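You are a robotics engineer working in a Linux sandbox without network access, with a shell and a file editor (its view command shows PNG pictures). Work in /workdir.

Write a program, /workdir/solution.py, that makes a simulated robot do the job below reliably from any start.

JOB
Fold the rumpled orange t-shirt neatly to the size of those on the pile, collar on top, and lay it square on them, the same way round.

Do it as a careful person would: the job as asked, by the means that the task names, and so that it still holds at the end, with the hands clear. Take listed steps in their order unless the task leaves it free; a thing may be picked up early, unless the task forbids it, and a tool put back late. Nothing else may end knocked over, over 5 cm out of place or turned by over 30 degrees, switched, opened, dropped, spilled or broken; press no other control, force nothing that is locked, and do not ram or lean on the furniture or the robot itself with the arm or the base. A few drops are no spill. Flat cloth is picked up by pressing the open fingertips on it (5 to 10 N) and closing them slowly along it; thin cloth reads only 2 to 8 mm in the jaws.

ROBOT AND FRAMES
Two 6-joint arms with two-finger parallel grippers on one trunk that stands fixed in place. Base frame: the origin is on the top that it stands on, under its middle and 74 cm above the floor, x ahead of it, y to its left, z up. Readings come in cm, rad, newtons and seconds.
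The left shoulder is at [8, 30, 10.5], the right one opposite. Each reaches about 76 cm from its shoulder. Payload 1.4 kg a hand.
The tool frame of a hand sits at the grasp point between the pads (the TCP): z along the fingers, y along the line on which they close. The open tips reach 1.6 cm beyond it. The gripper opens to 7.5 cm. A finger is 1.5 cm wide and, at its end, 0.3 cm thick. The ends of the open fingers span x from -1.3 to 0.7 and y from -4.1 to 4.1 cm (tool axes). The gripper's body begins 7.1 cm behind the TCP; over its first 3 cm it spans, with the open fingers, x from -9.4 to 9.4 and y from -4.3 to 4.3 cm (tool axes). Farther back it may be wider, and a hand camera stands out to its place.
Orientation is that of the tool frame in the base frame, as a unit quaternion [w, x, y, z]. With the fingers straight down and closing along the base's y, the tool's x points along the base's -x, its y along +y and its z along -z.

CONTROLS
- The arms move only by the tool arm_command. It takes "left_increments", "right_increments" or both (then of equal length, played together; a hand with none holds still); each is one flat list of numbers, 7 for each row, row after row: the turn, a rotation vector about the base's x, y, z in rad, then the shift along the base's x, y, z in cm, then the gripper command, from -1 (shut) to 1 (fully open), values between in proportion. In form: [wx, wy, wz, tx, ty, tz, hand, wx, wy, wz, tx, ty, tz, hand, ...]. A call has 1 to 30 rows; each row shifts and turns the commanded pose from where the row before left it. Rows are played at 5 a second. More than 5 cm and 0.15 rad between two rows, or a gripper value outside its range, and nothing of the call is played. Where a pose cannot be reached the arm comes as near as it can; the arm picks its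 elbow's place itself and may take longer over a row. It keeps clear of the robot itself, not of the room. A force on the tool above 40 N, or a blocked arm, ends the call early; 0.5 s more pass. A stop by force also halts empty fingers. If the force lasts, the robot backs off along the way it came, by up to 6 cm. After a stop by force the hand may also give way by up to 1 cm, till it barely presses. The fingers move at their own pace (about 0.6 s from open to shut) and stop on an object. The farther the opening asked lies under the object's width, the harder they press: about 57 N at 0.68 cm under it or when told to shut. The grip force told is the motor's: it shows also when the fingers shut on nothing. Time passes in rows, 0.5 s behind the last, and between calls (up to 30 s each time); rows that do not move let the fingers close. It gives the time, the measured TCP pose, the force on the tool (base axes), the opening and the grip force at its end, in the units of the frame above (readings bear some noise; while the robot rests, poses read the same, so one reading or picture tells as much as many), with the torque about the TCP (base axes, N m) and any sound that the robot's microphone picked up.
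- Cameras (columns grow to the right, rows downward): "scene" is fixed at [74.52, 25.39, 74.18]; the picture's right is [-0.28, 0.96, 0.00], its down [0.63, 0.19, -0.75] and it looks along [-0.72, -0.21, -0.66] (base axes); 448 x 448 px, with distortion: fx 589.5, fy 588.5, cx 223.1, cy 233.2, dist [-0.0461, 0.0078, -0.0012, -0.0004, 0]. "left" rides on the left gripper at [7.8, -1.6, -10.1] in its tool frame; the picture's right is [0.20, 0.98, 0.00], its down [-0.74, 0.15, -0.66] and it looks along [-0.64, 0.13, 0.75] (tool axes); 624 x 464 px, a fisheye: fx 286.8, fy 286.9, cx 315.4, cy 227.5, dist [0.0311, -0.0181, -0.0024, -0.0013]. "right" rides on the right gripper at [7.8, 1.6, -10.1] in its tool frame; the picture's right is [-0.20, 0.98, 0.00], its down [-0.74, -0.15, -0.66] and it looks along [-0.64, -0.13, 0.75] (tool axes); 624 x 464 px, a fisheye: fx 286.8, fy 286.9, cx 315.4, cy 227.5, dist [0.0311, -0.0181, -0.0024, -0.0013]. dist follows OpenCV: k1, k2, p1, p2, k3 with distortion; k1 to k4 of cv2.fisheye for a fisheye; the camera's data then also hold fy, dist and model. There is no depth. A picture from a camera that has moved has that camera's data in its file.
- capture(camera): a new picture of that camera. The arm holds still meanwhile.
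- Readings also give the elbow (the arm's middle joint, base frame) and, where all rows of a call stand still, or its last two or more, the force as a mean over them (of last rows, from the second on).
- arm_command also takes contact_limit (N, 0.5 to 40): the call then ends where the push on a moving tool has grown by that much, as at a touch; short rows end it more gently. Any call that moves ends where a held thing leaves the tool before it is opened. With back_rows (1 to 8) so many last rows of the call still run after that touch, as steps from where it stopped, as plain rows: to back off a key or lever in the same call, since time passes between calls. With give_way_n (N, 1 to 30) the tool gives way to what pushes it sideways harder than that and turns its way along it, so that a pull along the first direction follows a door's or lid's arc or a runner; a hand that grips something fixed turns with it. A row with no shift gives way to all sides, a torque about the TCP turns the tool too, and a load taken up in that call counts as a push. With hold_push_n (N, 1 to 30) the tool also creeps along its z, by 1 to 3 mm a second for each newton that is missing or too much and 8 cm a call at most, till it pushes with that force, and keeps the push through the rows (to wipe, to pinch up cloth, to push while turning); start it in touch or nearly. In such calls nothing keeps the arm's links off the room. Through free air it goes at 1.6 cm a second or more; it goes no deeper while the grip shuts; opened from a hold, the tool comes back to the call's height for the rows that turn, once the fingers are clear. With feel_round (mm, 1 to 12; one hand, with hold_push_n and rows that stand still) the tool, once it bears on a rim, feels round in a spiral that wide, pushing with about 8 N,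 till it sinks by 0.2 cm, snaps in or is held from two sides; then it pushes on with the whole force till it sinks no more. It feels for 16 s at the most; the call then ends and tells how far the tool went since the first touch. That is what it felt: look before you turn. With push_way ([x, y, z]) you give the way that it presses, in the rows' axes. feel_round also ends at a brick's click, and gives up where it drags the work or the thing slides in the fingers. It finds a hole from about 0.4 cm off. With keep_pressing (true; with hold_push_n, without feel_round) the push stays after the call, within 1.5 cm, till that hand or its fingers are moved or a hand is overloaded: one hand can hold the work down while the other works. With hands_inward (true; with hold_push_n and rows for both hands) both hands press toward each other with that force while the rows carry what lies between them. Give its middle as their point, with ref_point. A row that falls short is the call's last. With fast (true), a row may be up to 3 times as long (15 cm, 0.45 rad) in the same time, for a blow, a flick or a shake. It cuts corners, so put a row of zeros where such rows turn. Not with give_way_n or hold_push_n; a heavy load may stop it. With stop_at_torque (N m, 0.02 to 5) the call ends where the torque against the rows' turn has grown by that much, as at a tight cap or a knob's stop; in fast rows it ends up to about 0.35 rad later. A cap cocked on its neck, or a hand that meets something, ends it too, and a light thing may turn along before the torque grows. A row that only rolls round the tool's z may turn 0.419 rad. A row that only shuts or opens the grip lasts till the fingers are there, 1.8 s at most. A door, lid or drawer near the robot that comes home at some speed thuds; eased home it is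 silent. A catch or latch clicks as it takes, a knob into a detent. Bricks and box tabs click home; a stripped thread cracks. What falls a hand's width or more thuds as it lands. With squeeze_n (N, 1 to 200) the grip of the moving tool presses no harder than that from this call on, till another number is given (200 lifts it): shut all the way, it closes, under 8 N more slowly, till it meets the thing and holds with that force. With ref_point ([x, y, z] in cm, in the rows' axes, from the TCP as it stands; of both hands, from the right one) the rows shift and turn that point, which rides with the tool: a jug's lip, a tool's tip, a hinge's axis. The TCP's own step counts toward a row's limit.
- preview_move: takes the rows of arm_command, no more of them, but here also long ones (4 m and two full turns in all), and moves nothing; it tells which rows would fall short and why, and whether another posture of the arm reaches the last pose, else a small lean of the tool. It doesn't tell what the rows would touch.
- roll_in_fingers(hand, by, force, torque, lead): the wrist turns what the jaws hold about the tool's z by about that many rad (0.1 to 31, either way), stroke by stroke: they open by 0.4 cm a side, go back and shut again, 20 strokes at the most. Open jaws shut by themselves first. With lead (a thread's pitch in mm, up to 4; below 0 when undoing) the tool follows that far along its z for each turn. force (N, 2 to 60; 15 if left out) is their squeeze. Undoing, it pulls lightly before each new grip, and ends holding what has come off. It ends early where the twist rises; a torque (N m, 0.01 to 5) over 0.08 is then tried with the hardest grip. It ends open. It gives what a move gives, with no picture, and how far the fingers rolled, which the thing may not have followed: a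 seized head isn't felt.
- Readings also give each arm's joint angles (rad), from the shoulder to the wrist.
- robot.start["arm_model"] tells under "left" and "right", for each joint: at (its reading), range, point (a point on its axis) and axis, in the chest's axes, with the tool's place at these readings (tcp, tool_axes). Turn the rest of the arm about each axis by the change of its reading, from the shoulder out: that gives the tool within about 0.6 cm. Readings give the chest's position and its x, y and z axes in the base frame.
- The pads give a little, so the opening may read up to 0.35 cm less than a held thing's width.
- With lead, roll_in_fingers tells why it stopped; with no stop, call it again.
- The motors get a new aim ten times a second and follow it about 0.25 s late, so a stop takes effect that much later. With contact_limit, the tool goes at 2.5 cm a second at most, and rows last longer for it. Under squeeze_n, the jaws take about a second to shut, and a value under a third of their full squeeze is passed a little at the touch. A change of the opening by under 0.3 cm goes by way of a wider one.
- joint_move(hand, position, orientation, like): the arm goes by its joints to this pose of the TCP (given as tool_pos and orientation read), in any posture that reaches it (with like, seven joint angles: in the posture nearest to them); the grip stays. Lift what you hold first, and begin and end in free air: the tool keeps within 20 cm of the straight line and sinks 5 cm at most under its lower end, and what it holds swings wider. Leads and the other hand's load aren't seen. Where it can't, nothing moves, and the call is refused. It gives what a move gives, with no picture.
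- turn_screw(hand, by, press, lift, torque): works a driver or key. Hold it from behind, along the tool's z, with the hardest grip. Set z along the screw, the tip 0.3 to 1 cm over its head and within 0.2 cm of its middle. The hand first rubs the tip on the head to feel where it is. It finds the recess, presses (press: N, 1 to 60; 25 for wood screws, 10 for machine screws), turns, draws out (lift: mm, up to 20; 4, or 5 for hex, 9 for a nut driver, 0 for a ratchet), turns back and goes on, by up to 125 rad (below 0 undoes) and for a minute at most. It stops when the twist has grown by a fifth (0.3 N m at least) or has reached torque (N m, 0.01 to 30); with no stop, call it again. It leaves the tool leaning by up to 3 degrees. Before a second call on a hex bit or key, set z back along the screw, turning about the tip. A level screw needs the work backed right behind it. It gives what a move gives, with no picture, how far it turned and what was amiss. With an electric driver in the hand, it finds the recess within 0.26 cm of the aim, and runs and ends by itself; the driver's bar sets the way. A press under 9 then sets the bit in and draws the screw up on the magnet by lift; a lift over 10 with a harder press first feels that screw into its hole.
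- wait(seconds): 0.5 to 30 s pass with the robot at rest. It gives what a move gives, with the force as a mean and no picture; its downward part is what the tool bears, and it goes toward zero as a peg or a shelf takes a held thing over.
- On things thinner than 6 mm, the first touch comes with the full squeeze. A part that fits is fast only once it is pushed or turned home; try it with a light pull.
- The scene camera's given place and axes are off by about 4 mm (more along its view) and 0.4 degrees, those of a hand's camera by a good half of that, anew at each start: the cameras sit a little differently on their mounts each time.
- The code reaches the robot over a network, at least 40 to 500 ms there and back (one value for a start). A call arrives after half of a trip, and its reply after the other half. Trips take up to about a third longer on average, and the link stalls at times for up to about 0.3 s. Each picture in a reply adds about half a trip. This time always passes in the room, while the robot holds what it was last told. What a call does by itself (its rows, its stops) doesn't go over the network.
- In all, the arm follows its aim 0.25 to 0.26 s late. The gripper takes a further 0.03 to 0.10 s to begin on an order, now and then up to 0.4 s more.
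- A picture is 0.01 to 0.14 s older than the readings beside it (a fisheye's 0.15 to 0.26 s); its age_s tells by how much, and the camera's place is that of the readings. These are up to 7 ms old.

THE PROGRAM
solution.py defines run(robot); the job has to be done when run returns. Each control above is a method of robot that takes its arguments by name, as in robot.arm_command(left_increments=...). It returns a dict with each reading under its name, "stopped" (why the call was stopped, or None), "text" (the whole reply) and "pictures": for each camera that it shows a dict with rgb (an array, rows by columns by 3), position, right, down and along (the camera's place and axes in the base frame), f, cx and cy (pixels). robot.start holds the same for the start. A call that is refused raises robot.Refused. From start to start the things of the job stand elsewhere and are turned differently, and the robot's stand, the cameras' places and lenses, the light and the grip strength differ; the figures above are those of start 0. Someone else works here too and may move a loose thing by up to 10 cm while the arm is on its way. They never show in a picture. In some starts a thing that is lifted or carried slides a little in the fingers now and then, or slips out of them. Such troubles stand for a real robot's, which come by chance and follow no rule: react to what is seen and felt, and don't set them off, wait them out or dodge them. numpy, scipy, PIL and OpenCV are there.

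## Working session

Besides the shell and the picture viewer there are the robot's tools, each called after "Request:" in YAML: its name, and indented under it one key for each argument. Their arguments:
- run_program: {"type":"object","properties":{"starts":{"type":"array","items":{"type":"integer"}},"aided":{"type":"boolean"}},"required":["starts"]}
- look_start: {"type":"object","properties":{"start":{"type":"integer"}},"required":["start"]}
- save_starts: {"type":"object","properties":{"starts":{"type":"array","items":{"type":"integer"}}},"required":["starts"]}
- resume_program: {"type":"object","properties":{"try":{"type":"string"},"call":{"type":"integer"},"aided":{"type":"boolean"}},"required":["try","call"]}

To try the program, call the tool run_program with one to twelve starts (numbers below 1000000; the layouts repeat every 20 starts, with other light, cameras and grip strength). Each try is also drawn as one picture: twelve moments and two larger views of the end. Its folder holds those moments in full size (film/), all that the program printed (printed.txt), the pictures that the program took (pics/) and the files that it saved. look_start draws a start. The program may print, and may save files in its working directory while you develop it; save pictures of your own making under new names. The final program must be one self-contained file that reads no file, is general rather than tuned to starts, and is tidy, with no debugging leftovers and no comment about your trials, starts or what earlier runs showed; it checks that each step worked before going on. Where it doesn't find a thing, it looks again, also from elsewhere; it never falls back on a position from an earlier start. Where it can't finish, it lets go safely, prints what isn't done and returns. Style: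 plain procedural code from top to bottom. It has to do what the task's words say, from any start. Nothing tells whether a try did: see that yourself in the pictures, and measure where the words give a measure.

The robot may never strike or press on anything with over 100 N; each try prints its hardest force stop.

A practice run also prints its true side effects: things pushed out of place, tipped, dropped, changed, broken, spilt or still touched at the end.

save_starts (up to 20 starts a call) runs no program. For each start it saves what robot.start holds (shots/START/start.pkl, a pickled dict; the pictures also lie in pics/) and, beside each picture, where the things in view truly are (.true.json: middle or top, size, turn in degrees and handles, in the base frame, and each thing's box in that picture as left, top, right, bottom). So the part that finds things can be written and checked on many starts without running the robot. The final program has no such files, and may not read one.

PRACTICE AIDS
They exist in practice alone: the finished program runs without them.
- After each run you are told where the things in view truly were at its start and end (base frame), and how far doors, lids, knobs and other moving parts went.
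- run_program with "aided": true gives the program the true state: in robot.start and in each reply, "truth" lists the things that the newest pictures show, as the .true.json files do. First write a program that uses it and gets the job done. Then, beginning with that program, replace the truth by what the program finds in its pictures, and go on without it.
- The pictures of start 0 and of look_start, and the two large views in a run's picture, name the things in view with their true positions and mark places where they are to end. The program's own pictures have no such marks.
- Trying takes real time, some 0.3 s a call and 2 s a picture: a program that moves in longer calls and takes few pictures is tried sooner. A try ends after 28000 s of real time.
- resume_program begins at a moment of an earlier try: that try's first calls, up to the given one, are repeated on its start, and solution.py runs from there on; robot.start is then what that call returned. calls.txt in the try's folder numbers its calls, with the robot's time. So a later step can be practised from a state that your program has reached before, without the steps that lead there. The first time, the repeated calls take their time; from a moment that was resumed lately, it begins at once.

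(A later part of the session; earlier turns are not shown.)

```bash
cd /workdir && ls dev runs && cat dev/mk.sh && cat dev/kin.py dev/see.py
```

```text
dev:
cal1.py
cal2.py
cal3.py
cal4.py
cal5.py
cal6.py
calib.py
col.py
common.py
common1.py
dbg.py
dl.sh
e1.py
e2.py
e3.py
e4.py
e5.py
e6.py
e7.py
e8.py
e9.py
emb.py
f6.py
fake.py
fit2.py
fitballs.py
geo.py
kin.py
mk.sh
mont.py
mot.py
mot0.py
mot1.py
see.py
v.py
viewsearch.py

runs:
002_start7
003_start0
004_start0
005_start0
006_start13
006_start2
006_start4
006_start7
007_start0
007_start1
007_start13
007_start5
007_start7
007_start8
008_start0
008_start1
008_start10
008_start12
008_start13
008_start14
008_start4
008_start5
008_start7
008_start8
009_start0
009_start1
009_start3
010_start8
011_start8
012_start8
013_start0
013_start1
013_start3
014_start8
015_start8
016_start8
#!/bin/bash
cd /workdir; cat dev/kin.py dev/see.py dev/mot.py dev/dbg.py dev/common.py "$@" > solution.py; python3 -c "import ast;ast.parse(open('solution.py').read())"; date
from types import SimpleNamespace

import cv2
import numpy as np
from scipy import ndimage as ndi
from scipy.optimize import least_squares
from scipy.spatial.transform import Rotation as Rot

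HANDS = ("left", "right")
SIDE = {"left": 1, "right": -1}
UP = np.array([0.0, 0.0, 1.0])
DOWN = np.diag([-1.0, 1.0, -1.0])
UPPER, FORE, WRIST, FORE_BEND = 26.4, 25.225, 7.4, 1.811
TCP_FROM_WRIST = np.array([4.4, 0.0, 16.63])
LOW = np.array([-2.58, -1.536, 0.6, -1.536, 0.035, -2.059])
HIGH = np.array([3.02, 2.059, 3.054, 1.536, 3.107, 2.059])


def unit(v):
    v = np.asarray(v, float)
    return v / max(np.linalg.norm(v), 1e-9)


def spin(axis, degrees):
    c, s = np.cos(np.radians(degrees)), np.sin(np.radians(degrees))
    return np.array({"x": [[1, 0, 0], [0, c, -s], [0, s, c]], "y": [[c, 0, s], [0, 1, 0], [-s, 0, c]],
                     "z": [[c, -s, 0], [s, c, 0], [0, 0, 1]]}[axis])


def heading(v):
    return float(np.degrees(np.arctan2(v[1], v[0])))


def toward(degrees):
    return np.array([np.cos(np.radians(degrees)), np.sin(np.radians(degrees))])


def wrap(degrees):
    return (degrees + 180.0) % 360.0 - 180.0


def at(xy, z):
    return np.array([xy[0], xy[1], z], float)


def foot(hand):
    return np.array([6.0, 30.0 * SIDE[hand], 10.5])


def joints_for(hand, pos, rot):
    """Joint angles that put the tool at a pose; out of reach, the elbow's angle lies beyond its stop."""
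    wrist = np.asarray(pos, float) - rot @ TCP_FROM_WRIST - foot(hand)
    yaw = np.arctan2(wrist[1], wrist[0])
    out = np.array([np.cos(yaw), np.sin(yaw), 0.0])
    across = np.array([-out[1], out[0], 0.0])
    along = rot[:, 2]
    pitch = np.arctan2(along[2], along @ out)
    r = wrist @ out - 2.0 - WRIST * np.cos(pitch)
    z = wrist[2] - WRIST * np.sin(pitch)
    cos_bend = (r * r + z * z - UPPER ** 2 - FORE ** 2) / (2 * UPPER * FORE)
    bend = np.arccos(np.clip(cos_bend, -1, 0.99)) - 5 * max(cos_bend - 0.99, 0)
    upper = np.arctan2(z, r) + np.arctan2(FORE * np.sin(bend), UPPER + FORE * np.cos(bend))
    q1 = np.pi / 2 - upper
    q2 = FORE_BEND - q1 - (upper - bend)
    q3 = np.pi / 2 - q1 - q2 - pitch
    q4 = np.pi / 2 + SIDE[hand] * np.arcsin(np.clip(along @ across, -1, 1))
    level = np.sin(pitch) * out - np.cos(pitch) * UP
    q5 = SIDE[hand] * np.arctan2(rot[:, 1] @ level, rot[:, 0] @ level)
    return np.array([-SIDE[hand] * yaw, q1, q2, q3, q4, q5])


def chain(hand, q):
    """Shoulder, elbow, two wrist points and TCP for these joint angles, and the tool's axes."""
    s = SIDE[hand]
    out = np.array([np.cos(q[0]), -s * np.sin(q[0]), 0.0])
    pitches = (np.pi / 2 - q[1], FORE_BEND - q[1] - q[2], np.pi / 2 - q[1] - q[2] - q[3])
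    points = [foot(hand) + 2.0 * out]
    for length, pitch in zip((UPPER, FORE, WRIST), pitches):
        points.append(points[-1] + length * (np.cos(pitch) * out + np.sin(pitch) * UP))
    yaw, pitch, sway, roll = np.degrees([-s * q[0], -pitches[2] - np.pi / 2, s * (q[4] - np.pi / 2), s * q[5]])
    rot = spin("z", yaw) @ spin("y", pitch) @ spin("x", sway) @ spin("z", roll) @ DOWN
    return np.array(points + [points[-1] + rot @ TCP_FROM_WRIST]), rot


def matrix(quat):
    return Rot.from_quat([quat[1], quat[2], quat[3], quat[0]]).as_matrix()


# ---------------------------------------------------------------- cameras

SCALE = 5.0
CORNER = np.array([-10.0, -56.0])
GRID = CORNER + np.stack(np.mgrid[0:300, 0:560], -1) / SCALE
JOINT_DOUBT = np.array([0.006, 0.008, 0.008, 0.05, 0.05, 0.05])
MOUNT_DOUBT = np.array([0.004, 0.004, 0.004, 0.2, 0.2, 0.2])
FOOT_DOUBT = np.array([0.006, 0.02, 0.005, 1.0, 0.7, 0.4])
JOINT_PLAY = 0.003


def pixel(xy):
    """Row and column of table points in the top view."""
    return (np.asarray(xy, float)[..., :2] - CORNER) * SCALE


def sample(image, xy, order=1):
    return ndi.map_coordinates(np.asarray(image, np.float32), np.moveaxis(pixel(np.atleast_2d(xy)), -1, 0),
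                               order=order, mode="nearest")


def disc(radius):
    return cv2.getStructuringElement(cv2.MORPH_ELLIPSE, (2 * int(round(radius * SCALE)) + 1,) * 2)


def morph(mask, how, radius):
    return cv2.morphologyEx(mask.astype(np.uint8), how, disc(radius)) > 0


def rays(picture, pixels):
    """Viewing directions of pixels, in the camera's own axes."""
    lens = np.array([[picture["f"], 0, picture["cx"]], [0, picture["fy"], picture["cy"]], [0, 0, 1.0]])
    undistort = cv2.fisheye.undistortPoints if picture["model"] == "fisheye" else cv2.undistortPoints
    flat = undistort(np.array(pixels, float).reshape(-1, 1, 2), lens, np.array(picture["dist"], float))[:, 0]
    ways = np.c_[flat, np.ones(len(flat))]
    return ways / np.linalg.norm(ways, axis=1, keepdims=True)


def project(view, points):
    """Columns and rows at which a view shows points; far outside where it cannot show them."""
    picture, k = view.picture, view.picture["dist"]
    x, y, z = np.moveaxis((points - view.origin) @ view.axes, -1, 0)
    if picture["model"] == "fisheye":
        r = np.hypot(x, y) + 1e-9
        angle = np.arctan2(r, z)
        gain = angle * np.polyval([k[3], k[2], k[1], k[0], 1], angle * angle) / r
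        a, b, seen = x * gain, y * gain, angle < 1.05
    else:
        x, y = x / np.maximum(z, 1), y / np.maximum(z, 1)
        r2 = x * x + y * y
        gain = np.polyval([k[4], k[1], k[0], 1], r2)
        a = x * gain + 2 * k[2] * x * y + k[3] * (r2 + 2 * x * x)
        b = y * gain + k[2] * (r2 + 2 * y * y) + 2 * k[3] * x * y
        seen = r2 < 1
    return (np.where(seen, picture["f"] * a + picture["cx"], -99).astype(np.float32),
            np.where(seen, picture["fy"] * b + picture["cy"], -99).astype(np.float32))


def tones(rgb):
    """Red against green and blue against green, which hardly change with the light, and the brightness."""
    r, g, b = np.moveaxis(cv2.GaussianBlur(np.asarray(rgb, np.float32), (0, 0), 0.8) + 2, -1, 0)
    return np.log(r / g), np.log(b / g), r, g


def colours(rgb, mat_tone):
    """Masks of the mat, the wood, the orange cloth and its blue print, judged against the mat's colour."""
    red, blue, r, g = tones(rgb)
    red, blue = red - mat_tone[0], blue - mat_tone[1]
    return SimpleNamespace(mat=(red < 0.2) & (red > -0.25) & (abs(blue) < 0.16) & (g > 18),
                           wood=(red > 0.45) & (red < 0.75) & (blue < 0) & (r > 60),
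                           orange=(red > 0.78) & (blue < -0.2) & (r > 28),
                           blue=(blue > 0.42) & (red < 0.35) & (g > 25), red=red)


def mat_lines(picture, kinds):
    """Straight borders between mat and wood: the outward normal of each one's viewing plane, and its end rays."""
    red = tones(picture["rgb"])[2]
    mat = cv2.morphologyEx(kinds.mat.astype(np.uint8), cv2.MORPH_OPEN, np.ones((3, 3)))
    steps = np.arange(-3, 4.1, 0.5)
    edge, beyond = np.zeros((0, 2)), np.zeros((0, 2))
    for contour in cv2.findContours(mat, cv2.RETR_EXTERNAL, cv2.CHAIN_APPROX_NONE)[0]:
        if len(contour) < 100:
            continue
        border = contour[:, 0].astype(float)
        run = np.roll(border, -4, 0) - np.roll(border, 4, 0)
        out = np.c_[-run[:, 1], run[:, 0]] / (np.linalg.norm(run, axis=1, keepdims=True) + 1e-9)
        across = np.moveaxis(border[:, None] + out[:, None] * steps[:, None], -1, 0)[::-1]
        profile = ndi.map_coordinates(red, across, order=1)
        dark, rise = profile[:, :1], profile[:, -3:].max(1, keepdims=True) - profile[:, :1]
        offset = steps[-1] + 0.25 - 0.5 * np.clip((profile - dark) / (rise + 1e-6), 0, 1).sum(1, keepdims=True)
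        good = (ndi.map_coordinates(kinds.wood, across[:, :, -1], order=0) > 0) & (rise[:, 0] > 25)
        good &= np.hypot(border[:, 0] - picture["cx"], border[:, 1] - picture["cy"]) < 1.04 * picture["f"]
        edge = np.vstack([edge, (border + out * offset)[good][::2]])
        beyond = np.vstack([beyond, (border + out * 5)[good][::2]])
    if len(edge) < 25:
        return []
    edge, beyond, lines = rays(picture, edge), rays(picture, beyond), []
    chance = np.random.default_rng(0)
    while len(edge) >= 25 and len(lines) < 4:
        normals = np.cross(*edge[chance.integers(len(edge), size=(2, 300))])
        normals = normals[np.linalg.norm(normals, axis=1) > 0.03]
        near = abs(normals @ edge.T) < np.linalg.norm(normals, axis=1, keepdims=True) * 0.6 / picture["f"]
        if not len(near) or near.sum(1).max() < 25:
            break
        on = near[near.sum(1).argmax()]
        _, run, normal = np.linalg.svd(edge[on], full_matrices=False)[2]
        ends = edge[on][[(edge[on] @ run).argmin(), (edge[on] @ run).argmax()]]
        lines.append((normal * np.sign((beyond[on] @ normal).sum()), ends - np.outer(ends @ normal, normal)))
        rest = abs(edge @ normal) > 2.5 / picture["f"]
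        edge, beyond = edge[rest], beyond[rest]
    return lines


def make_view(name, picture, reading):
    """A picture with its camera's pose as the robot reads it, and the mat's borders in it."""
    red, blue, _, g = tones(picture["rgb"])
    green = (red < -0.15) & (blue < -0.03) & (g > 30)
    mat_tone = (np.median(red[green]), np.median(blue[green])) if green.sum() > 1500 else (-0.33, -0.23)
    view = SimpleNamespace(name=name, picture=picture, mat_tone=mat_tone, lines=[],
                           origin=np.array(picture["position"], float),
                           axes=np.array([picture["right"], picture["down"], picture["along"]], float).T)
    pos, rot = np.zeros(3), np.eye(3)
    if name in HANDS:
        pos, rot = np.array(reading[name + "_tool_pos"]), matrix(reading[name + "_orientation"])
        view.joints = joints_for(name, pos, rot)
    view.mount = (rot.T @ (view.origin - pos), rot.T @ view.axes)
    for normal, ends in mat_lines(picture, colours(picture["rgb"], mat_tone)):
        facing = heading(view.axes @ normal)
        if abs(wrap(4 * facing)) < 80:
            view.lines.append((int(round(facing / 90)) % 4, ends))
    return view


def true_pose(hand, joints, errors):
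    """Where a tool truly is at these joint readings. The errors: six of joints, six of camera, six of the foot."""
    points, rot = chain(hand, joints + errors[:6])
    lean = cv2.Rodrigues(errors[12:15].copy())[0]
    return foot(hand) + errors[15:] + lean @ (points[-1] - foot(hand)), lean @ rot


def camera_pose(view, errors, play):
    """Where a view's camera truly was, given the lasting errors and the joints' play in this view."""
    pos, rot = true_pose(view.name, view.joints + play, errors) if view.name in HANDS else (np.zeros(3), np.eye(3))
    return pos + rot @ (view.mount[0] + errors[9:12]), rot @ view.mount[1] @ cv2.Rodrigues(errors[6:9].copy())[0]


def line_misses(view, errors, play, mat):
    """By how much, in units of their precision, a view's borders miss the mat's four sides."""
    origin, axes = camera_pose(view, errors, play)
    misses = [np.zeros(0)]
    for side, ends in view.lines:
        out = toward(mat[4] + 90 * side)
        misses.append(ends @ axes.T @ unit(at(out * origin[2], mat[side] - out @ origin[:2])) / 0.0012)
    return np.concatenate(misses)


def slopes(function, x):
    value = function(x)
    return value, np.array([(function(x + 1e-5 * step) - value) / 1e-5 for step in np.eye(len(x))]).T


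def distrust(misses, limit):
    """A variance for each miss that grows fast for borders which miss by more than the limit."""
    return np.repeat(1 + (misses.reshape(-1, 2) ** 2).mean(1) ** 2 / limit ** 4 * (1 + limit ** 2), 2)


def calibrate(cell, views):
    """Finds the errors of arms and cameras, and the mat's sides, that fit all views together."""
    names = HANDS + ("scene",)
    arm = np.r_[JOINT_DOUBT, MOUNT_DOUBT, FOOT_DOUBT]
    doubt = np.r_[arm, arm, 1.7 * arm, [99.0] * 4, 0.5]
    x = np.r_[np.zeros(54), [25.0] * 4, 0.0]
    for limit in (None, None, None, None, 150, 100, 70, 50, 30, 20, 15):
        weight, pull = np.diag(doubt ** -2.0), -x / doubt ** 2
        for view in (view for view in views if view.lines):
            own = np.r_[18 * names.index(view.name) + np.arange(18), 54:59]
            misses, slope = slopes(lambda v: line_misses(view, v[:18], np.zeros(6), v[18:]), x[own])
            noise = np.diag(distrust(misses, limit) if limit else 400 + misses ** 2 / 4)
            trust = np.linalg.inv(noise + JOINT_PLAY ** 2 * slope[:, :6] @ slope[:, :6].T)
            weight[np.ix_(own, own)] += slope.T @ trust @ slope
            pull[own] -= slope.T @ trust @ misses
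        x = x + np.linalg.solve(weight, pull)
    cell.errors, cell.mat = dict(zip(names, x[:54].reshape(3, 18))), x[54:]


def register(cell, view):
    """Corrects a view's pose by the calibration and by the mat's borders that it shows."""
    errors, play = cell.errors[view.name], np.zeros(6)
    for limit in (40, 20, 8, 4) if view.name in HANDS and view.lines else ():
        misses, slope = slopes(lambda v: line_misses(view, errors, v, cell.mat), play)
        trusted = slope.T / distrust(misses, limit)
        play = play - np.linalg.solve(trusted @ slope + np.eye(6) / JOINT_PLAY ** 2,
                                      trusted @ misses + play / JOINT_PLAY ** 2)
    view.origin, view.axes = camera_pose(view, errors, play)
    view.play = play
    return view


def from_above(view, height):
    """The view as it would look from straight above if all it shows lay at this height."""
    points = np.dstack([GRID, np.full(GRID.shape[:2], height)])
    rgb = cv2.remap(np.ascontiguousarray(view.picture["rgb"]), *project(view, points), cv2.INTER_LINEAR)
    top = colours(rgb, view.mat_tone)
    top.rgb = rgb
    top.seen = morph(rgb.any(2), cv2.MORPH_ERODE, 0.4)
    top.sharp = view.picture["f"] * (view.origin[2] - height) / ((points - view.origin) ** 2).sum(2)
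    return top
```

```bash
cd /workdir && cat dev/mot.py
```

```text
# ---------------------------------------------------------------- moving

TIP = 1.6
WIDEST = 7.5
LOOSE, LEVEL = (0.7, 1.0, 1.0), (0.7, 1.0, 12.0)
BALL_SIZES = np.array([5.5, 6.2, 4.5, 3.7, 3.7, 5.3, 4.8, 3.5, 3.5, 4.9, 3.9, 3.8, 3.3, 2.4, 2.4, 2, 2, 2.2, 1.6, 1.8])
HAND_BALLS = np.array([[-4.4, 0, -11.5], [-7.8, 2.7, -8], [-7.8, -2.7, -8], [-1, 2.7, -8], [-1, -2.7, -8],
                       [-1.5, 0, -4.5], [0, 0, -1], [8.1, -1.8, -10.6]])
REST = {"left": np.array([-0.3, -0.1, 1.4, 1.42, 1.57, 0.5]), "right": np.array([0.0, -0.1, 1.4, 1.42, 1.57, 0.5])}


class Trouble(Exception):
    """A step that cannot be done as planned."""


def facing(yaw, lean, bank):
    """Fingers down and the hand's camera looking along yaw; the fingertips lean that way and bank to its left."""
    return spin("z", yaw) @ spin("y", -lean) @ spin("x", bank) @ DOWN


def posture(cell, hand, tip, angles):
    """The joint readings at which the fingertips truly are at this place, facing by these angles."""
    errors, rot = cell.errors[hand], facing(*angles)
    lean = cv2.Rodrigues(errors[12:15].copy())[0]
    pos = foot(hand) + lean.T @ (tip - TIP * rot[:, 2] - foot(hand) - errors[15:])
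    return joints_for(hand, pos, lean.T @ rot) - errors[:6]


def tip_pose(cell, hand, q):
    pos, rot = true_pose(hand, q, cell.errors[hand])
    return pos + TIP * rot[:, 2], Rot.from_matrix(rot @ DOWN).as_euler("ZYX", degrees=True) * [1, -1, 1]


def measured_joints(cell, hand):
    return joints_for(hand, cell.reading[hand + "_tool_pos"], matrix(cell.reading[hand + "_orientation"]))


def aimed_tip(cell, hand):
    return tip_pose(cell, hand, cell.aim[hand])[0]


def true_tip(cell, hand):
    return tip_pose(cell, hand, measured_joints(cell, hand))[0]


def balls(hand, q):
    """Middles of the balls that cover an arm, from its foot to its camera."""
    (shoulder, elbow, wrist, knuckle, tcp), rot = chain(hand, q)
    raised = np.cross([wrist - elbow, knuckle - wrist], [SIDE[hand] * np.sin(q[0]), np.cos(q[0]), 0])
    quarters = np.arange(1, 5)[:, None] / 4
    return np.vstack([foot(hand) - 5 * UP, shoulder, shoulder + quarters * (elbow - shoulder),
                      elbow + quarters * (wrist - elbow) + 0.16 * (1 - quarters) * raised[0],
                      knuckle, knuckle + 0.95 * raised[1], tcp + (HAND_BALLS * [1, SIDE[hand], 1]) @ rot.T])


def rooms(cell, joints):
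    """The room (cm) that arms in these postures leave to all around them, and their joints' way to the stops."""
    arms, size = {hand: balls(hand, joints.get(hand, cell.aim[hand])) for hand in HANDS}, BALL_SIZES
    room = [(np.linalg.norm(arms["left"][:, None] - arms["right"], axis=2) - size[:, None] - size).ravel()]
    for hand, q in joints.items():
        arm = arms[hand]
        off_pile = np.maximum(abs(arm - at(cell.pile, 0)) - [12, 10, 2], 0)
        room += [(np.linalg.norm(arm[10:, None] - arm[:5], axis=2) - size[10:, None] - size[:5]).ravel(),
                 np.hypot(arm[:, 0], arm[:, 1]) - size - np.interp(arm[:, 2], [9, 17], [5, 1.5]),
                 (np.minimum(arm[:, 2], np.linalg.norm(off_pile, axis=1) - 0.5) - size)[[9, 12, 13, 14, 15, 16, 19]],
                 arm[2:, 1] - size[2:] - cell.wall, 15 * (q - LOW - 0.03), 15 * (HIGH - 0.03 - q)]
    return np.concatenate(room)


def room_along(cell, paths):
    return min(rooms(cell, dict(zip(paths, joints))).min() for joints in zip(*paths.values()))


def arrange(cell, tips, wishes, guess, firmness):
    """Angles near the wished ones at which the hands reach these places with room to spare; joints; the cost."""
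    def joints(angles):
        return {hand: posture(cell, hand, tips[hand], own) for hand, own in zip(tips, angles.reshape(-1, 3))}

    def misses(angles):
        return np.r_[((angles.reshape(-1, 3) - wishes) * firmness).ravel() / 30,
                     2 * np.maximum(1.5 - rooms(cell, joints(angles)), 0)]

    best = least_squares(lambda change: misses(np.ravel(guess) + change), np.zeros(np.size(guess)), x_scale=8,
                         ftol=1e-3, max_nfev=30)
    angles = guess + best.x.reshape(-1, 3)
    return angles, joints(angles), best.cost


def part_way(knots, marks, share):
    return np.array([np.interp(share * marks[-1], marks, column) for column in knots.T])


def plan(cell, ways, pace, ends, firmness):
    """Joint paths that lead fingertips through waypoints in step, while the hands turn through the given angles."""
    places, first = zip(*(tip_pose(cell, hand, cell.aim[hand]) for hand in ways))
    knots = np.array([np.vstack([place, way]) for place, way in zip(places, ways.values())])
    marks = np.r_[0, np.cumsum(np.linalg.norm(np.diff(knots, axis=1), axis=2).max(0) + 1e-6)]
    turns = [np.unwrap(np.vstack([own, ends.get(hand, own)]), period=360, axis=0) for hand, own in zip(ways, first)]
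    angles = wished = np.array(first)
    paths = {hand: [] for hand in ways}
    for share in np.linspace(0, 1, int(np.ceil(marks[-1] / pace - 1e-3)) + 1)[1:]:
        tips = {hand: part_way(way, marks, share) for hand, way in zip(ways, knots)}
        before, wished = wished, np.array([part_way(turn, np.arange(len(turn)), share) for turn in turns])
        angles, joints, _ = arrange(cell, tips, wished, angles + wished - before, firmness)
        for hand in ways:
            paths[hand].append(joints[hand])
    return paths


def sweep(cell, goals, pace=4.5):
    """Joint paths that go straight to these postures."""
    steps = 1
    for hand, goal in goals.items():
        path = np.c_[np.linspace(cell.aim[hand], goal, 12), np.zeros(12)]
        rows = 11 * np.array([row_between(hand, a, b) for a, b in zip(path, path[1:])])
        steps = max(steps, np.linalg.norm(rows[:, :3], axis=1).max() / 0.145,
                    np.linalg.norm(rows[:, 3:6], axis=1).max() / pace)
    return {hand: np.linspace(cell.aim[hand], goal, int(np.ceil(steps)) + 1)[1:] for hand, goal in goals.items()}


def play(cell, paths, gaps=None, rest=0, **options):
    """Plays joint paths, one row a step or more where a step is long. A gap is a number or one for each step."""
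    steps = max(len(path) for path in paths.values()) + rest
    gaps = {hand: np.atleast_1d((gaps or {}).get(hand, cell.gap[hand])) for hand in paths}
    states = [{hand: np.r_[cell.aim[hand], cell.gap[hand]] for hand in paths}]
    for i in range(steps):
        old = states[-1]
        new = {hand: np.r_[path[min(i, len(path) - 1)], gaps[hand][min(i, len(gaps[hand]) - 1)]]
               for hand, path in paths.items()}
        for pieces in range(1, 99):
            between = [{hand: old[hand] + (new[hand] - old[hand]) * k / pieces for hand in paths}
                       for k in range(pieces + 1)]
            rows = np.array([row_between(hand, a[hand], b[hand])
                             for a, b in zip(between, between[1:]) for hand in paths])
            if np.linalg.norm(rows[:, :3], axis=1).max() < 0.149 and np.linalg.norm(rows[:, 3:6], axis=1).max() < 4.95:
                break
        states += between[1:]
    for first in range(0, len(states) - 1, 30):
        part = states[first:first + 31]
        rows = {hand + "_increments": [v for a, b in zip(part, part[1:]) for v in row_between(hand, a[hand], b[hand])]
                for hand in paths}
        cell.reading = cell.robot.arm_command(**rows, **options)
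        astray = "out of reach" in cell.reading["text"]
        for hand in paths:
            cell.aim[hand], cell.gap[hand] = part[-1][hand][:6], part[-1][hand][6]
            astray |= np.linalg.norm(chain(hand, cell.aim[hand])[0][-1] - cell.reading[hand + "_tool_pos"]) > 5
        if cell.reading["stopped"] or astray:
            for hand in paths:
                cell.aim[hand] = measured_joints(cell, hand)
            raise Trouble(cell.reading["stopped"] or "a move fell short")


def row_between(hand, old, new):
    (before, old_rot), (after, new_rot) = chain(hand, old), chain(hand, new)
    return [float(v) for v in (*Rot.from_matrix(new_rot @ old_rot.T).as_rotvec(), *(after[-1] - before[-1]),
                               np.clip(2 * new[6] / WIDEST - 1, -1, 1))]


def glide(cell, ways, pace=3.0, ends=None, firmness=LOOSE, **how):
    play(cell, plan(cell, ways, pace, ends or {}, firmness), **how)


def swing(cell, goals, **how):
    """Takes empty hands to postures; where the straight way is not clear, they first draw back one by one."""
    def retreat(hand):
        return sweep(cell, {hand: REST[hand]})

    for hand in sorted(goals, key=lambda hand: -room_along(cell, retreat(hand))):
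        least = min(rooms(cell, goals).min(), rooms(cell, cell.aim).min(), 0.3)
        if room_along(cell, sweep(cell, goals)) < least - 0.3:
            play(cell, retreat(hand))
    play(cell, sweep(cell, goals), **how)


def look(cell, name):
    return make_view(name, cell.robot.capture(camera=name)["pictures"][name], cell.reading)
```

```bash
cd /workdir && cat dev/dbg.py dev/common.py
```

```text
# ---------------------------------------------------------------- practice only
import time as _time, pickle as _pickle
np.set_printoptions(precision=2, suppress=True, linewidth=220)
DBG = SimpleNamespace(n=0, truth=None, t0=_time.time(), k=0)
def log(*a):
    with open('log.txt', 'a') as f: print(*a, file=f)
def shirt():
    return DBG.truth
def _truth(r):
    for x in r.get('truth') or []:
        if x['name'] == 'orange t-shirt': DBG.truth = x; return {k: x[k] for k in x if k not in ('name', 'box')}
class Spy:
    def __init__(self, robot):
        self.robot = robot; self.start = robot.start; self.Refused = robot.Refused; _truth(robot.start); self.cell = None
    def __getattr__(self, k):
        def f(**kw):
            DBG.n += 1; r = getattr(self.robot, k)(**kw); log('#', DBG.n, k, r['text'][:300].replace('\n', ' ') if k == 'preview_move' else ''); return r
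        return f
    def capture(self, camera):
        DBG.n += 1; r = self.robot.capture(camera=camera); log('#', DBG.n, 'cap', camera, _truth(r) or ''); return r
    def arm_command(self, **kw):
        DBG.n += 1; r = self.robot.arm_command(**kw); s = ''
        for h in HANDS:
            if h + '_increments' in kw:
                rows = np.reshape(kw[h + '_increments'], (-1, 7)); want = chain(h, self.cell.aim[h])[0][-1] + rows[:, 3:6].sum(0)
                q = joints_for(h, r[h + '_tool_pos'], matrix(r[h + '_orientation']))
                s += f" | {h[0]} tip {tip_pose(self.cell, h, q)[0].round(1)} {tip_pose(self.cell, h, q)[1].round().astype(int)} err {(r[h + '_tool_pos'] - want).round(1)} F {np.round(r[h + '_ft_force']).astype(int)} gap {r[h + '_finger_gap']}"
        extra = [l for l in r['text'].split('\n') if not l.startswith(('left_', 'right_', 'chest', 'clock', 'left joints', 'right joints', 'stops so', 'hardest'))]
        log('#', DBG.n, 't', r['clock'], 'real', round(_time.time() - DBG.t0), 'rows', len(rows), s, *extra)
        return r
def dump(name, obj):
    _pickle.dump(obj, open(f'{DBG.n:03d}_{name}.pkl', 'wb'))
def show(name, rgb):
    cv2.imwrite(f'{DBG.n:03d}_{name}.jpg', np.ascontiguousarray(rgb[..., ::-1]), [cv2.IMWRITE_JPEG_QUALITY, 93])

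SURVEY={'right':np.array([0.40,-0.36,1.28,1.42,1.05,1.45]),'left':np.array([0.0,-0.36,1.3,1.42,1.1,1.55])}
_play=play
def play(cell,paths,**how):
    r=room_along(cell,paths)
    if r<0.7: log('ROOM',round(r,1),[(divmod(int(x.argmin()),20),float(x.min().round(1))) for x in (rooms(cell,dict(zip(paths,j))) for j in zip(*paths.values())) if x.min()<.7][:8])
    _play(cell,paths,**how)
def pose(cell,h,tip,yaw,lean=0):
    return arrange(cell,{h:np.array(tip,float)},[[yaw,lean,0]],[[yaw,lean,0]],LOOSE)[1][h]
def begin(robot):
    robot=Spy(robot); s=robot.start
    cell=SimpleNamespace(robot=robot,reading=s,errors={n:np.zeros(18) for n in HANDS+('scene',)},gap={h:(0 if s[h+'_finger_gap']<1 else s[h+'_finger_gap']) for h in HANDS})
    robot.cell=cell; cell.pile=np.array([28.5,-27.5]); cell.wall=-43
    cell.aim={h:measured_joints(cell,h) for h in HANDS}
    return cell
def learn(cell):
    s=cell.reading
    views=[make_view(n,p,s) for n,p in s['pictures'].items()]
    P=lambda h,x,y,z,yaw,lean=0:pose(cell,h,[x,y*SIDE[h],z],yaw*SIDE[h],lean)
    for g in ({h:P(h,26,16,14,-100) for h in HANDS},
              {'left':P('left',36,-2,14,-50),'right':P('right',24,22,16,-10)},
              {'left':P('left',17,0,14,-5),'right':P('right',34,20,18,30)},
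              {'right':P('right',17,0,14,-5),'left':P('left',34,22,18,30)},
              {'right':P('right',36,-4,14,-50),'left':P('left',26,28,16,10)},
              SURVEY):
        swing(cell,g,gaps={h:0.3 for h in HANDS},rest=1)
        views+=[look(cell,h) for h in HANDS]
    views.append(look(cell,'scene'))
    calibrate(cell,views); log('mat',cell.mat); dump('cal',(cell.errors,cell.mat)); cell.pile=np.array([28.5,-cell.mat[3]-11.5]); cell.wall=-cell.mat[3]-27
    for v in views: register(cell,v)
    log([float(abs(line_misses(v,cell.errors[v.name],v.play,cell.mat)).max(initial=0).round(1)) for v in views])
    report(views[-3:])
    return views
def report(views):
    dump('views',views)
    show('top',fuse(views).rgb[:,50:520])
def survey(cell,hands=HANDS):
    swing(cell,{h:SURVEY[h] for h in hands},gaps={h:0.3 for h in hands},rest=1)
    views=[register(cell,look(cell,n)) for n in tuple(hands)+('scene',)]; report(views); return views

def fuse(views,height=0.3):
    tops=[from_above(v,height) for v in views]
    vote=sum(t.sharp**2*t.seen*(1.0*(t.orange|t.blue)-(t.mat|t.wood)) for t in tops)
    w=[t.sharp**6*t.seen*(1e-3+(t.orange|t.blue|t.mat|t.wood))+1e-12 for t in tops]
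    rgb=(sum(x[...,None]*t.rgb for x,t in zip(w,tops))/sum(w)[...,None]).astype('u1')
    return SimpleNamespace(vote=vote,rgb=rgb)
def cloth_mask(cell,views):
    m=morph(fuse(views).vote>0,cv2.MORPH_OPEN,0.4)&(GRID[...,1]>-cell.mat[3]-1)&(GRID[...,0]<cell.mat[0]+4)
    lab,n=ndi.label(morph(m,cv2.MORPH_CLOSE,0.6))
    return ndi.binary_fill_holes(lab==1+np.argmax(np.bincount(lab.ravel(),minlength=2)[1:]))
tip=aimed_tip; real=true_tip
def pinch(cell,spots,gap=3.5,press=1.0,over=8,firm=LEVEL,creep={}):
    hands=list(spots); W=np.array([spots[h][1] for h in hands],float)
    A,_,cost=arrange(cell,{h:at(spots[h][0],-1.5) for h in hands},W,W,firm); log('pinch',A.round(),round(cost,2))
    mid=np.mean([spots[h][0] for h in hands],0)
    wide={h:unit(spots[h][0]-mid)*np.clip(10-np.linalg.norm(spots[h][0]-mid),0,2) for h in hands}
    swing(cell,arrange(cell,{h:at(spots[h][0]+wide[h]+[0,2*SIDE[h]*np.linalg.norm(wide[h])],over) for h in hands},A,A,LOOSE)[1],gaps={h:gap for h in hands})
    J=plan(cell,{h:[at(spots[h][0],over-3),at(spots[h][0],3)] for h in hands},2.5,dict(zip(hands,A)),LOOSE); J=[dict(zip(J,j)) for j in zip(*J.values())]
    A=dict(zip(hands,A))
    for more in (0,.6,1.2):
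        paths={}
        for h in hands:
            d=press*(0.55+0.035*np.linalg.norm(spots[h][0]-foot(h)[:2]))+more
            paths[h]=[j[h] for j in J]+[posture(cell,h,at(spots[h][0]+k/4*np.array(creep.get(h,(0,0))),z),A[h]) for k,z in [(0,z) for z in (1.5,0.5,-d/2,-d,-d)]+[(k,-d+.06*k) for k in range(1,5)]]
        try: play(cell,paths,gaps={h:np.r_[[gap]*(5+len(J)),np.linspace(gap,0,5)[1:]] for h in hands})
        except Trouble: play(cell,{h:[paths[h][-1]]*2 for h in hands},gaps={h:0 for h in hands})
        hands=[h for h in hands if cell.reading[h+'_finger_gap']<.1]; J=J[-1:]*2
        if not hands: return A
    raise Trouble('no grip')
def let_go(cell,hands,gap=3.5,up=8,away=(0,0)):
    glide(cell,{h:[tip(cell,h)+[0,0,.3]] for h in hands},pace=.1,gaps={h:np.linspace(0,gap,4)[1:] for h in hands},firmness=(9,9,9))
    glide(cell,{h:[tip(cell,h)+at(away,.7),tip(cell,h)+at(away,up)] for h in hands},pace=2)
def stretch(cell):
    span=lambda:np.linalg.norm(real(cell,'left')-real(cell,'right'))
    for k in range(9):
        glide(cell,{h:[tip(cell,h)+[0,2*SIDE[h],0]] for h in HANDS})
        lag=np.linalg.norm(tip(cell,'left')-tip(cell,'right'))-span(); log('span',span(),lag)
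        if lag>2.3 or span()>56: break
    return span()-(lag-1)

def run(robot):
    try: main(robot)
    except Exception:
        import traceback; log(traceback.format_exc()); print('FAILED')
def oc(): return np.array(shirt()['own_corners'])
def box(cell,views):
    m=morph(cloth_mask(cell,views),cv2.MORPH_OPEN,1.5); P=GRID[m]
    ang=min(np.arange(-30,30,.5),key=lambda a:np.ptp(P@toward(a))*np.ptp(P@toward(a+90)))
    u,v=toward(ang),toward(ang+90); a,l=P@u,P@v
    log('box',ang,np.round([a.min(),a.max(),l.min(),l.max()],1)); return u,v,a.min(),a.max(),l.min(),l.max()
def arc(p,q,top,end):
    t=np.linspace(0,np.pi,13)[1:]
    return [at(p+(q-p)*(0.5*s/np.pi+0.25*(1-np.cos(s))),top*np.sin(s)+end*s/np.pi) for s in t]
```

```bash
cd /workdir && cat dev/e4.py; echo ------; cat dev/e6.py; echo ------; cat dev/e9.py; echo -----; cat dev/f6.py
```

```text
def oc(): return np.array(shirt()['own_corners'])
def hoist(cell,yc,z,turns):
    d=np.linalg.norm(tip(cell,'left')-tip(cell,'right'))/2-1
    glide(cell,{h:[tip(cell,h)+[0,0,8],(tip(cell,h)+[48,yc+d*SIDE[h],2*z-14])/2,[53,yc+d*SIDE[h],z]] for h in HANDS},pace=4,turns=turns)
    return stretch(cell)/2
def run(robot):
    cell=begin(robot); learn(cell); y0=-cell.mat[3]
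    c=oc(); a=heading(c[2]-c[3])+24
    p=c[3,:2]+spin('z',a)[:2,:2]@[1.3,3.0]
    R=grasp(cell,'right',p,around(a+50),{'left':HOME['left']})
    if R is not None and p[0]>13:
        swing(cell,{'left':HOME['left']})
        pinch(cell,{'right':(p,R)},over=10)
        glide(cell,{'right':[at(p+[3,0],12),[28,8,30],[36,12,50]]},pace=4,turns={'right':facing(50)})
        first,second='right','left'
    else:
        swing(cell,{'right':HOME['right']})
        pinch(cell,{'left':(p,grasp(cell,'left',p,around(a-10)))},over=10)
        glide(cell,{'left':[at(p+[3,0],12),[26,8,30],[34,-2,52]]},pace=4,turns={'left':facing(-50)})
        first,second='left','right'
    cell.robot.arm_command(**{first+'_increments':sum([[0,0,0,0,0,dz,-1] for dz in (-12,12,-12,12,0,0,0)],[])},fast=True)
    look(cell,'scene')
    if first=='left': glide(cell,{'left':[[33,-2,42],[31,10,25],[29,24,12],[29,35,6]]},pace=4,turns={'left':facing(-60)})
    else: glide(cell,{'right':[[35,12,42],[32,0,25],[30,-12,14],[29,-22,10]]},pace=4,turns={'right':facing(60)})
    survey(cell,[second])
    c=oc(); n=np.array(shirt()['neck'])
    p=c[2,:2]+1.5*unit(n[:2]-c[2,:2])
    pinch(cell,{second:(p,grasp(cell,second,p,around(-60*SIDE[second])))})
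    T={h:facing(-60*SIDE[h]) for h in HANDS}
    yc=y0+24
    d=hoist(cell,yc,38,T)
    glide(cell,{h:[[x,yc+d*SIDE[h],z] for x,z in ((53,37),(50,18),(44,9),(28,6))] for h in HANDS},pace=4,turns=T)
    u=toward(80); e=np.array([13,y0+3 if y0>-20 else -16])
    glide(cell,{'right':[at(e,3)],'left':[at(e+2*d*u,3)]},pace=3,turns={'right':facing(70),'left':facing(-70)})
    let_go(cell,HANDS)
    survey(cell)
    c=oc(); n=np.array(shirt()['neck'])
    s=c[2+np.argmin(c[2:,1]),:2]; k=np.argmin(c[:2,1]); hc=c[k,:2]; v=unit(c[1-k,:2]-hc); w=np.array([-v[1],v[0]])
    hp=hc+1.3*v+1.3*w; sp=s+1.8*unit(n[:2]-s)
    Rr=grasp(cell,'right',sp,around(30),{'left':HOME['left']})
    Rl=grasp(cell,'left',hp,around(-90),{'right':HOME['right']})
    pinch(cell,{'left':(hp,Rl),'right':(sp,Rr)})
    T={'left':facing(-40),'right':facing(90)}
    yc=y0+27
    d=hoist(cell,yc,44,T)
    look(cell,'scene')
    glide(cell,{h:[[x,yc+d*SIDE[h],z] for x,z in ((54,43),(52,18),(46,9),(30,5))] for h in HANDS},pace=4,turns=T)
    u=toward(77); e=np.array([14,yc-d])
    glide(cell,{'right':[at(e,2)],'left':[at(e+2*d*u,2)]},pace=3,turns={'right':facing(70),'left':facing(-50)})
    let_go(cell,HANDS)
    survey(cell)
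------

def oc(): return np.array(shirt()['own_corners'])
def box(cell,views):
    m=morph(cloth_mask(cell,views),cv2.MORPH_OPEN,1.5); P=GRID[m]
    ang=min(np.arange(-30,30,.5),key=lambda a:np.ptp(P@toward(a))*np.ptp(P@toward(a+90)))
    u,v=toward(ang),toward(ang+90); a,l=P@u,P@v
    log('box',ang,a.min(),a.max(),l.min(),l.max()); return u,v,a.min(),a.max(),l.min(),l.max()
def arc(p,q,top,end):
    t=np.linspace(0,np.pi,13)[1:]
    return [at(p+(q-p)*(0.5*s/np.pi+0.25*(1-np.cos(s))),top*np.sin(s)+end*s/np.pi) for s in t]
def flap1(cell,ps,ph):
    y0=-cell.mat[3]
    pinch(cell,{'left':(ph,(-90,0,0)),'right':(ps,(90,0,0))})
    d=np.linalg.norm(real(cell,'left')-real(cell,'right'))+.5; Y={'right':y0+2.5,'left':y0+2.5+d}
    glide(cell,{h:[tip(cell,h)+[0,0,8],[46,Y[h],26],[54,Y[h],35]] for h in HANDS},pace=3.5,ends={'left':(-90,0,45),'right':(90,0,-45)},rest=3)
    look(cell,'scene')
    glide(cell,{h:[[54,Y[h],18],[47,Y[h],7],[25,Y[h],3]] for h in HANDS},pace=3.5,ends={'left':(-90,0,25),'right':(90,0,-25)})
    glide(cell,{'left':[[15,Y['left']-.3,1]],'right':[[13,Y['right']+.3,1]]},pace=2,ends={'left':(-90,0,10),'right':(90,0,-25)})
    let_go(cell,HANDS,gap=2.5)
def flap2(cell,xf):
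    c=oc(); s=c[2+np.argmax(c[2:,0]),:2]; hc=c[np.argmax(c[:2,0]),:2]
    ps=np.array([min(s[0]-2,42.8),s[1]+.5]); ph=hc+[-1,-1.5]
    pinch(cell,{'left':(ph,(-90,0,0)),'right':(ps,(90,0,0))})
    P={h:real(cell,h)[:2] for h in HANDS}
    glide(cell,{h:arc(p,np.array([2*xf[h]-p[0],p[1]]),0.75*(p[0]-xf[h]),1.0) for h,p in P.items()},pace=2,ends={'left':(-90,0,35),'right':(90,0,-35)})
    let_go(cell,HANDS,gap=2.5,away=(-2,0))
def half(cell,views):
    u,v,a0,a1,l0,l1=box(cell,views)
    P={'left':(a0+3.5)*u+(l1-1.5)*v,'right':(a1-3.5)*u+(l1-1.5)*v}
    pinch(cell,{'left':(P['left'],(-90,0,0)),'right':(P['right'],(70,30,0))})
    L=l1-l0-5
    glide(cell,{h:arc(p,p-L*v,15,1.5) for h,p in P.items()},pace=2.5,ends={'left':(-90,0,0),'right':(90,30,0)})
    let_go(cell,HANDS,gap=3)
def transfer(cell,views):
    u,v,a0,a1,l0,l1=box(cell,views)
    P={'right':(a0+3)*u+(l0+3)*v,'left':(a1-3)*u+(l0+3)*v}
    pinch(cell,{'left':(P['left'],(-160,0,0)),'right':(P['right'],(-20,0,0))},gap=5,press=1.0)
    c=(P['left']+P['right'])/2; r=np.linalg.norm(P['left']-c)
    glide(cell,{h:[at(p+2*v,8),at(p+12*v,24)] for h,p in P.items()},pace=2.5)
    look(cell,'scene')
    c=c+12*v; e=cell.pile+[11,0]
    glide(cell,{h:[at(c+(e-c)*s+SIDE[h]*r*toward(90*s),24+min(4,12*s)) for s in np.linspace(0,1,9)[1:]] for h in HANDS},pace=2,ends={'left':(-75,60,0),'right':(70,0,-20)},rest=3)
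    look(cell,'scene')
    glide(cell,{h:[at(cell.pile+[x,SIDE[h]*r],z) for x,z in ((10,22),(2,12),(-8.5,6.5))] for h in HANDS},pace=2,ends={'left':(-80,25,0),'right':(80,0,0)})
    let_go(cell,HANDS,gap=3)
def run(robot):
    try: main(robot)
    except Exception:
        import traceback; log(traceback.format_exc()); print('FAILED')
def main(robot):
    cell=begin(robot); recall(cell)
    flap1(cell,np.array([42.6,-8.3]),np.array([42.6,29.2]))
    survey(cell)
    flap2(cell,{'left':33,'right':32})
    half(cell,survey(cell))
    transfer(cell,survey(cell))
    survey(cell)
------

def flap2(cell,xf):
    c=oc(); s=c[2+np.argmax(c[2:,0]),:2]; hc=c[np.argmax(c[:2,0]),:2]
    ps=np.array([min(s[0]-2,43),s[1]+.5]); ph=hc+[-1,-1.5]
    pinch(cell,{'left':(ph,(-90,0,0)),'right':(ps,(90,0,0))})
    out=np.array([4.,0])
    P={h:real(cell,h)[:2]+out for h in HANDS}
    glide(cell,{h:[at(p-out,1.0),at(p,1.0)] for h,p in P.items()},pace=1.5)
    glide(cell,{h:arc(p,np.array([2*(xf[h]+out[0])-p[0],p[1]]),0.75*(p[0]-xf[h]-out[0]),1.0) for h,p in P.items()},pace=2,ends={'left':(-90,0,35),'right':(90,0,-35)})
    let_go(cell,HANDS,gap=2.5,away=(-2,0))
def slide_off(cell,hands,out,gap=2,way=3.5,rise=.5):
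    glide(cell,{h:[tip(cell,h)+at(out*gap/2,0)] for h in hands},pace=gap/6,gaps={h:np.linspace(0.5,gap,4)[1:] for h in hands},firmness=(9,9,9))
    glide(cell,{h:[tip(cell,h)+at(out*way,rise)] for h in hands},pace=.8)
    glide(cell,{h:[tip(cell,h)+at((0,0),8)] for h in hands},pace=2.5)
def half(cell,views):
    u,v,a0,a1,l0,l1=box(cell,views)
    P={'right':(a0+2.2)*u+(l0+4.2)*v,'left':(a1-2.2)*u+(l0+4.2)*v}
    pinch(cell,{'left':(P['left'],(-150,20,-4)),'right':(P['right'],(-15,20,4))},gap=4,firm=(2,1,12))
    [look(cell,n) for n in HANDS]
    P={h:tip(cell,h)[:2]-.5*SIDE[h]*u for h in HANDS}
    glide(cell,{h:[at(p+1.5*v,3),at(p+6*v,6),at(p+(l1-9-p@v)*v,6),at(p+(l1-2.5-p@v)*v,2)] for h,p in P.items()},pace=2,ends={'left':(-120,10,-20),'right':(10,20,20)})
    [look(cell,n) for n in HANDS+('scene',)]
    slide_off(cell,HANDS,v,way=3.5)
def transfer(cell,views):
    u,v,a0,a1,l0,l1=box(cell,views)
    P={'right':(a0+1.8)*u+(l1-7.5)*v,'left':(a1-1.8)*u+(l1-7.5)*v}
    pinch(cell,{'left':(P['left'],(-90,0,-12)),'right':(P['right'],(90,20,-12))},gap=6,firm=(2,1,12))
    [look(cell,n) for n in HANDS]
    P={h:tip(cell,h)[:2]-1*SIDE[h]*u for h in HANDS}
    glide(cell,{h:[at(p,3),at(p-8*v,17),at(p-25*v,19)] for h,p in P.items()},pace=2.5,rest=2,ends={'right':(90,30,-30),'left':(-90,10,-10)})
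    [look(cell,n) for n in HANDS+('scene',)]
    glide(cell,{h:[at(p-23*v,15),at(p-14*v,5),at(p-9*v,1)] for h,p in P.items()},pace=2,ends={'right':(90,20,-12),'left':(-90,0,-12)})
    let_go(cell,HANDS,gap=6)
def main(robot):
    cell=begin(robot); recall(cell)
    half(cell,survey(cell))
    transfer(cell,survey(cell))
    survey(cell)
-----
oc=lambda:np.array([[38.5,24,0],[20,26,0],[46,-9,0],[26,-4,0]])
_B=[(17.5,36.5,-16.5,26.9),(17.5,36.5,7,29)]
box=lambda cell,views:(toward(0),toward(90),*_B.pop(0))
```

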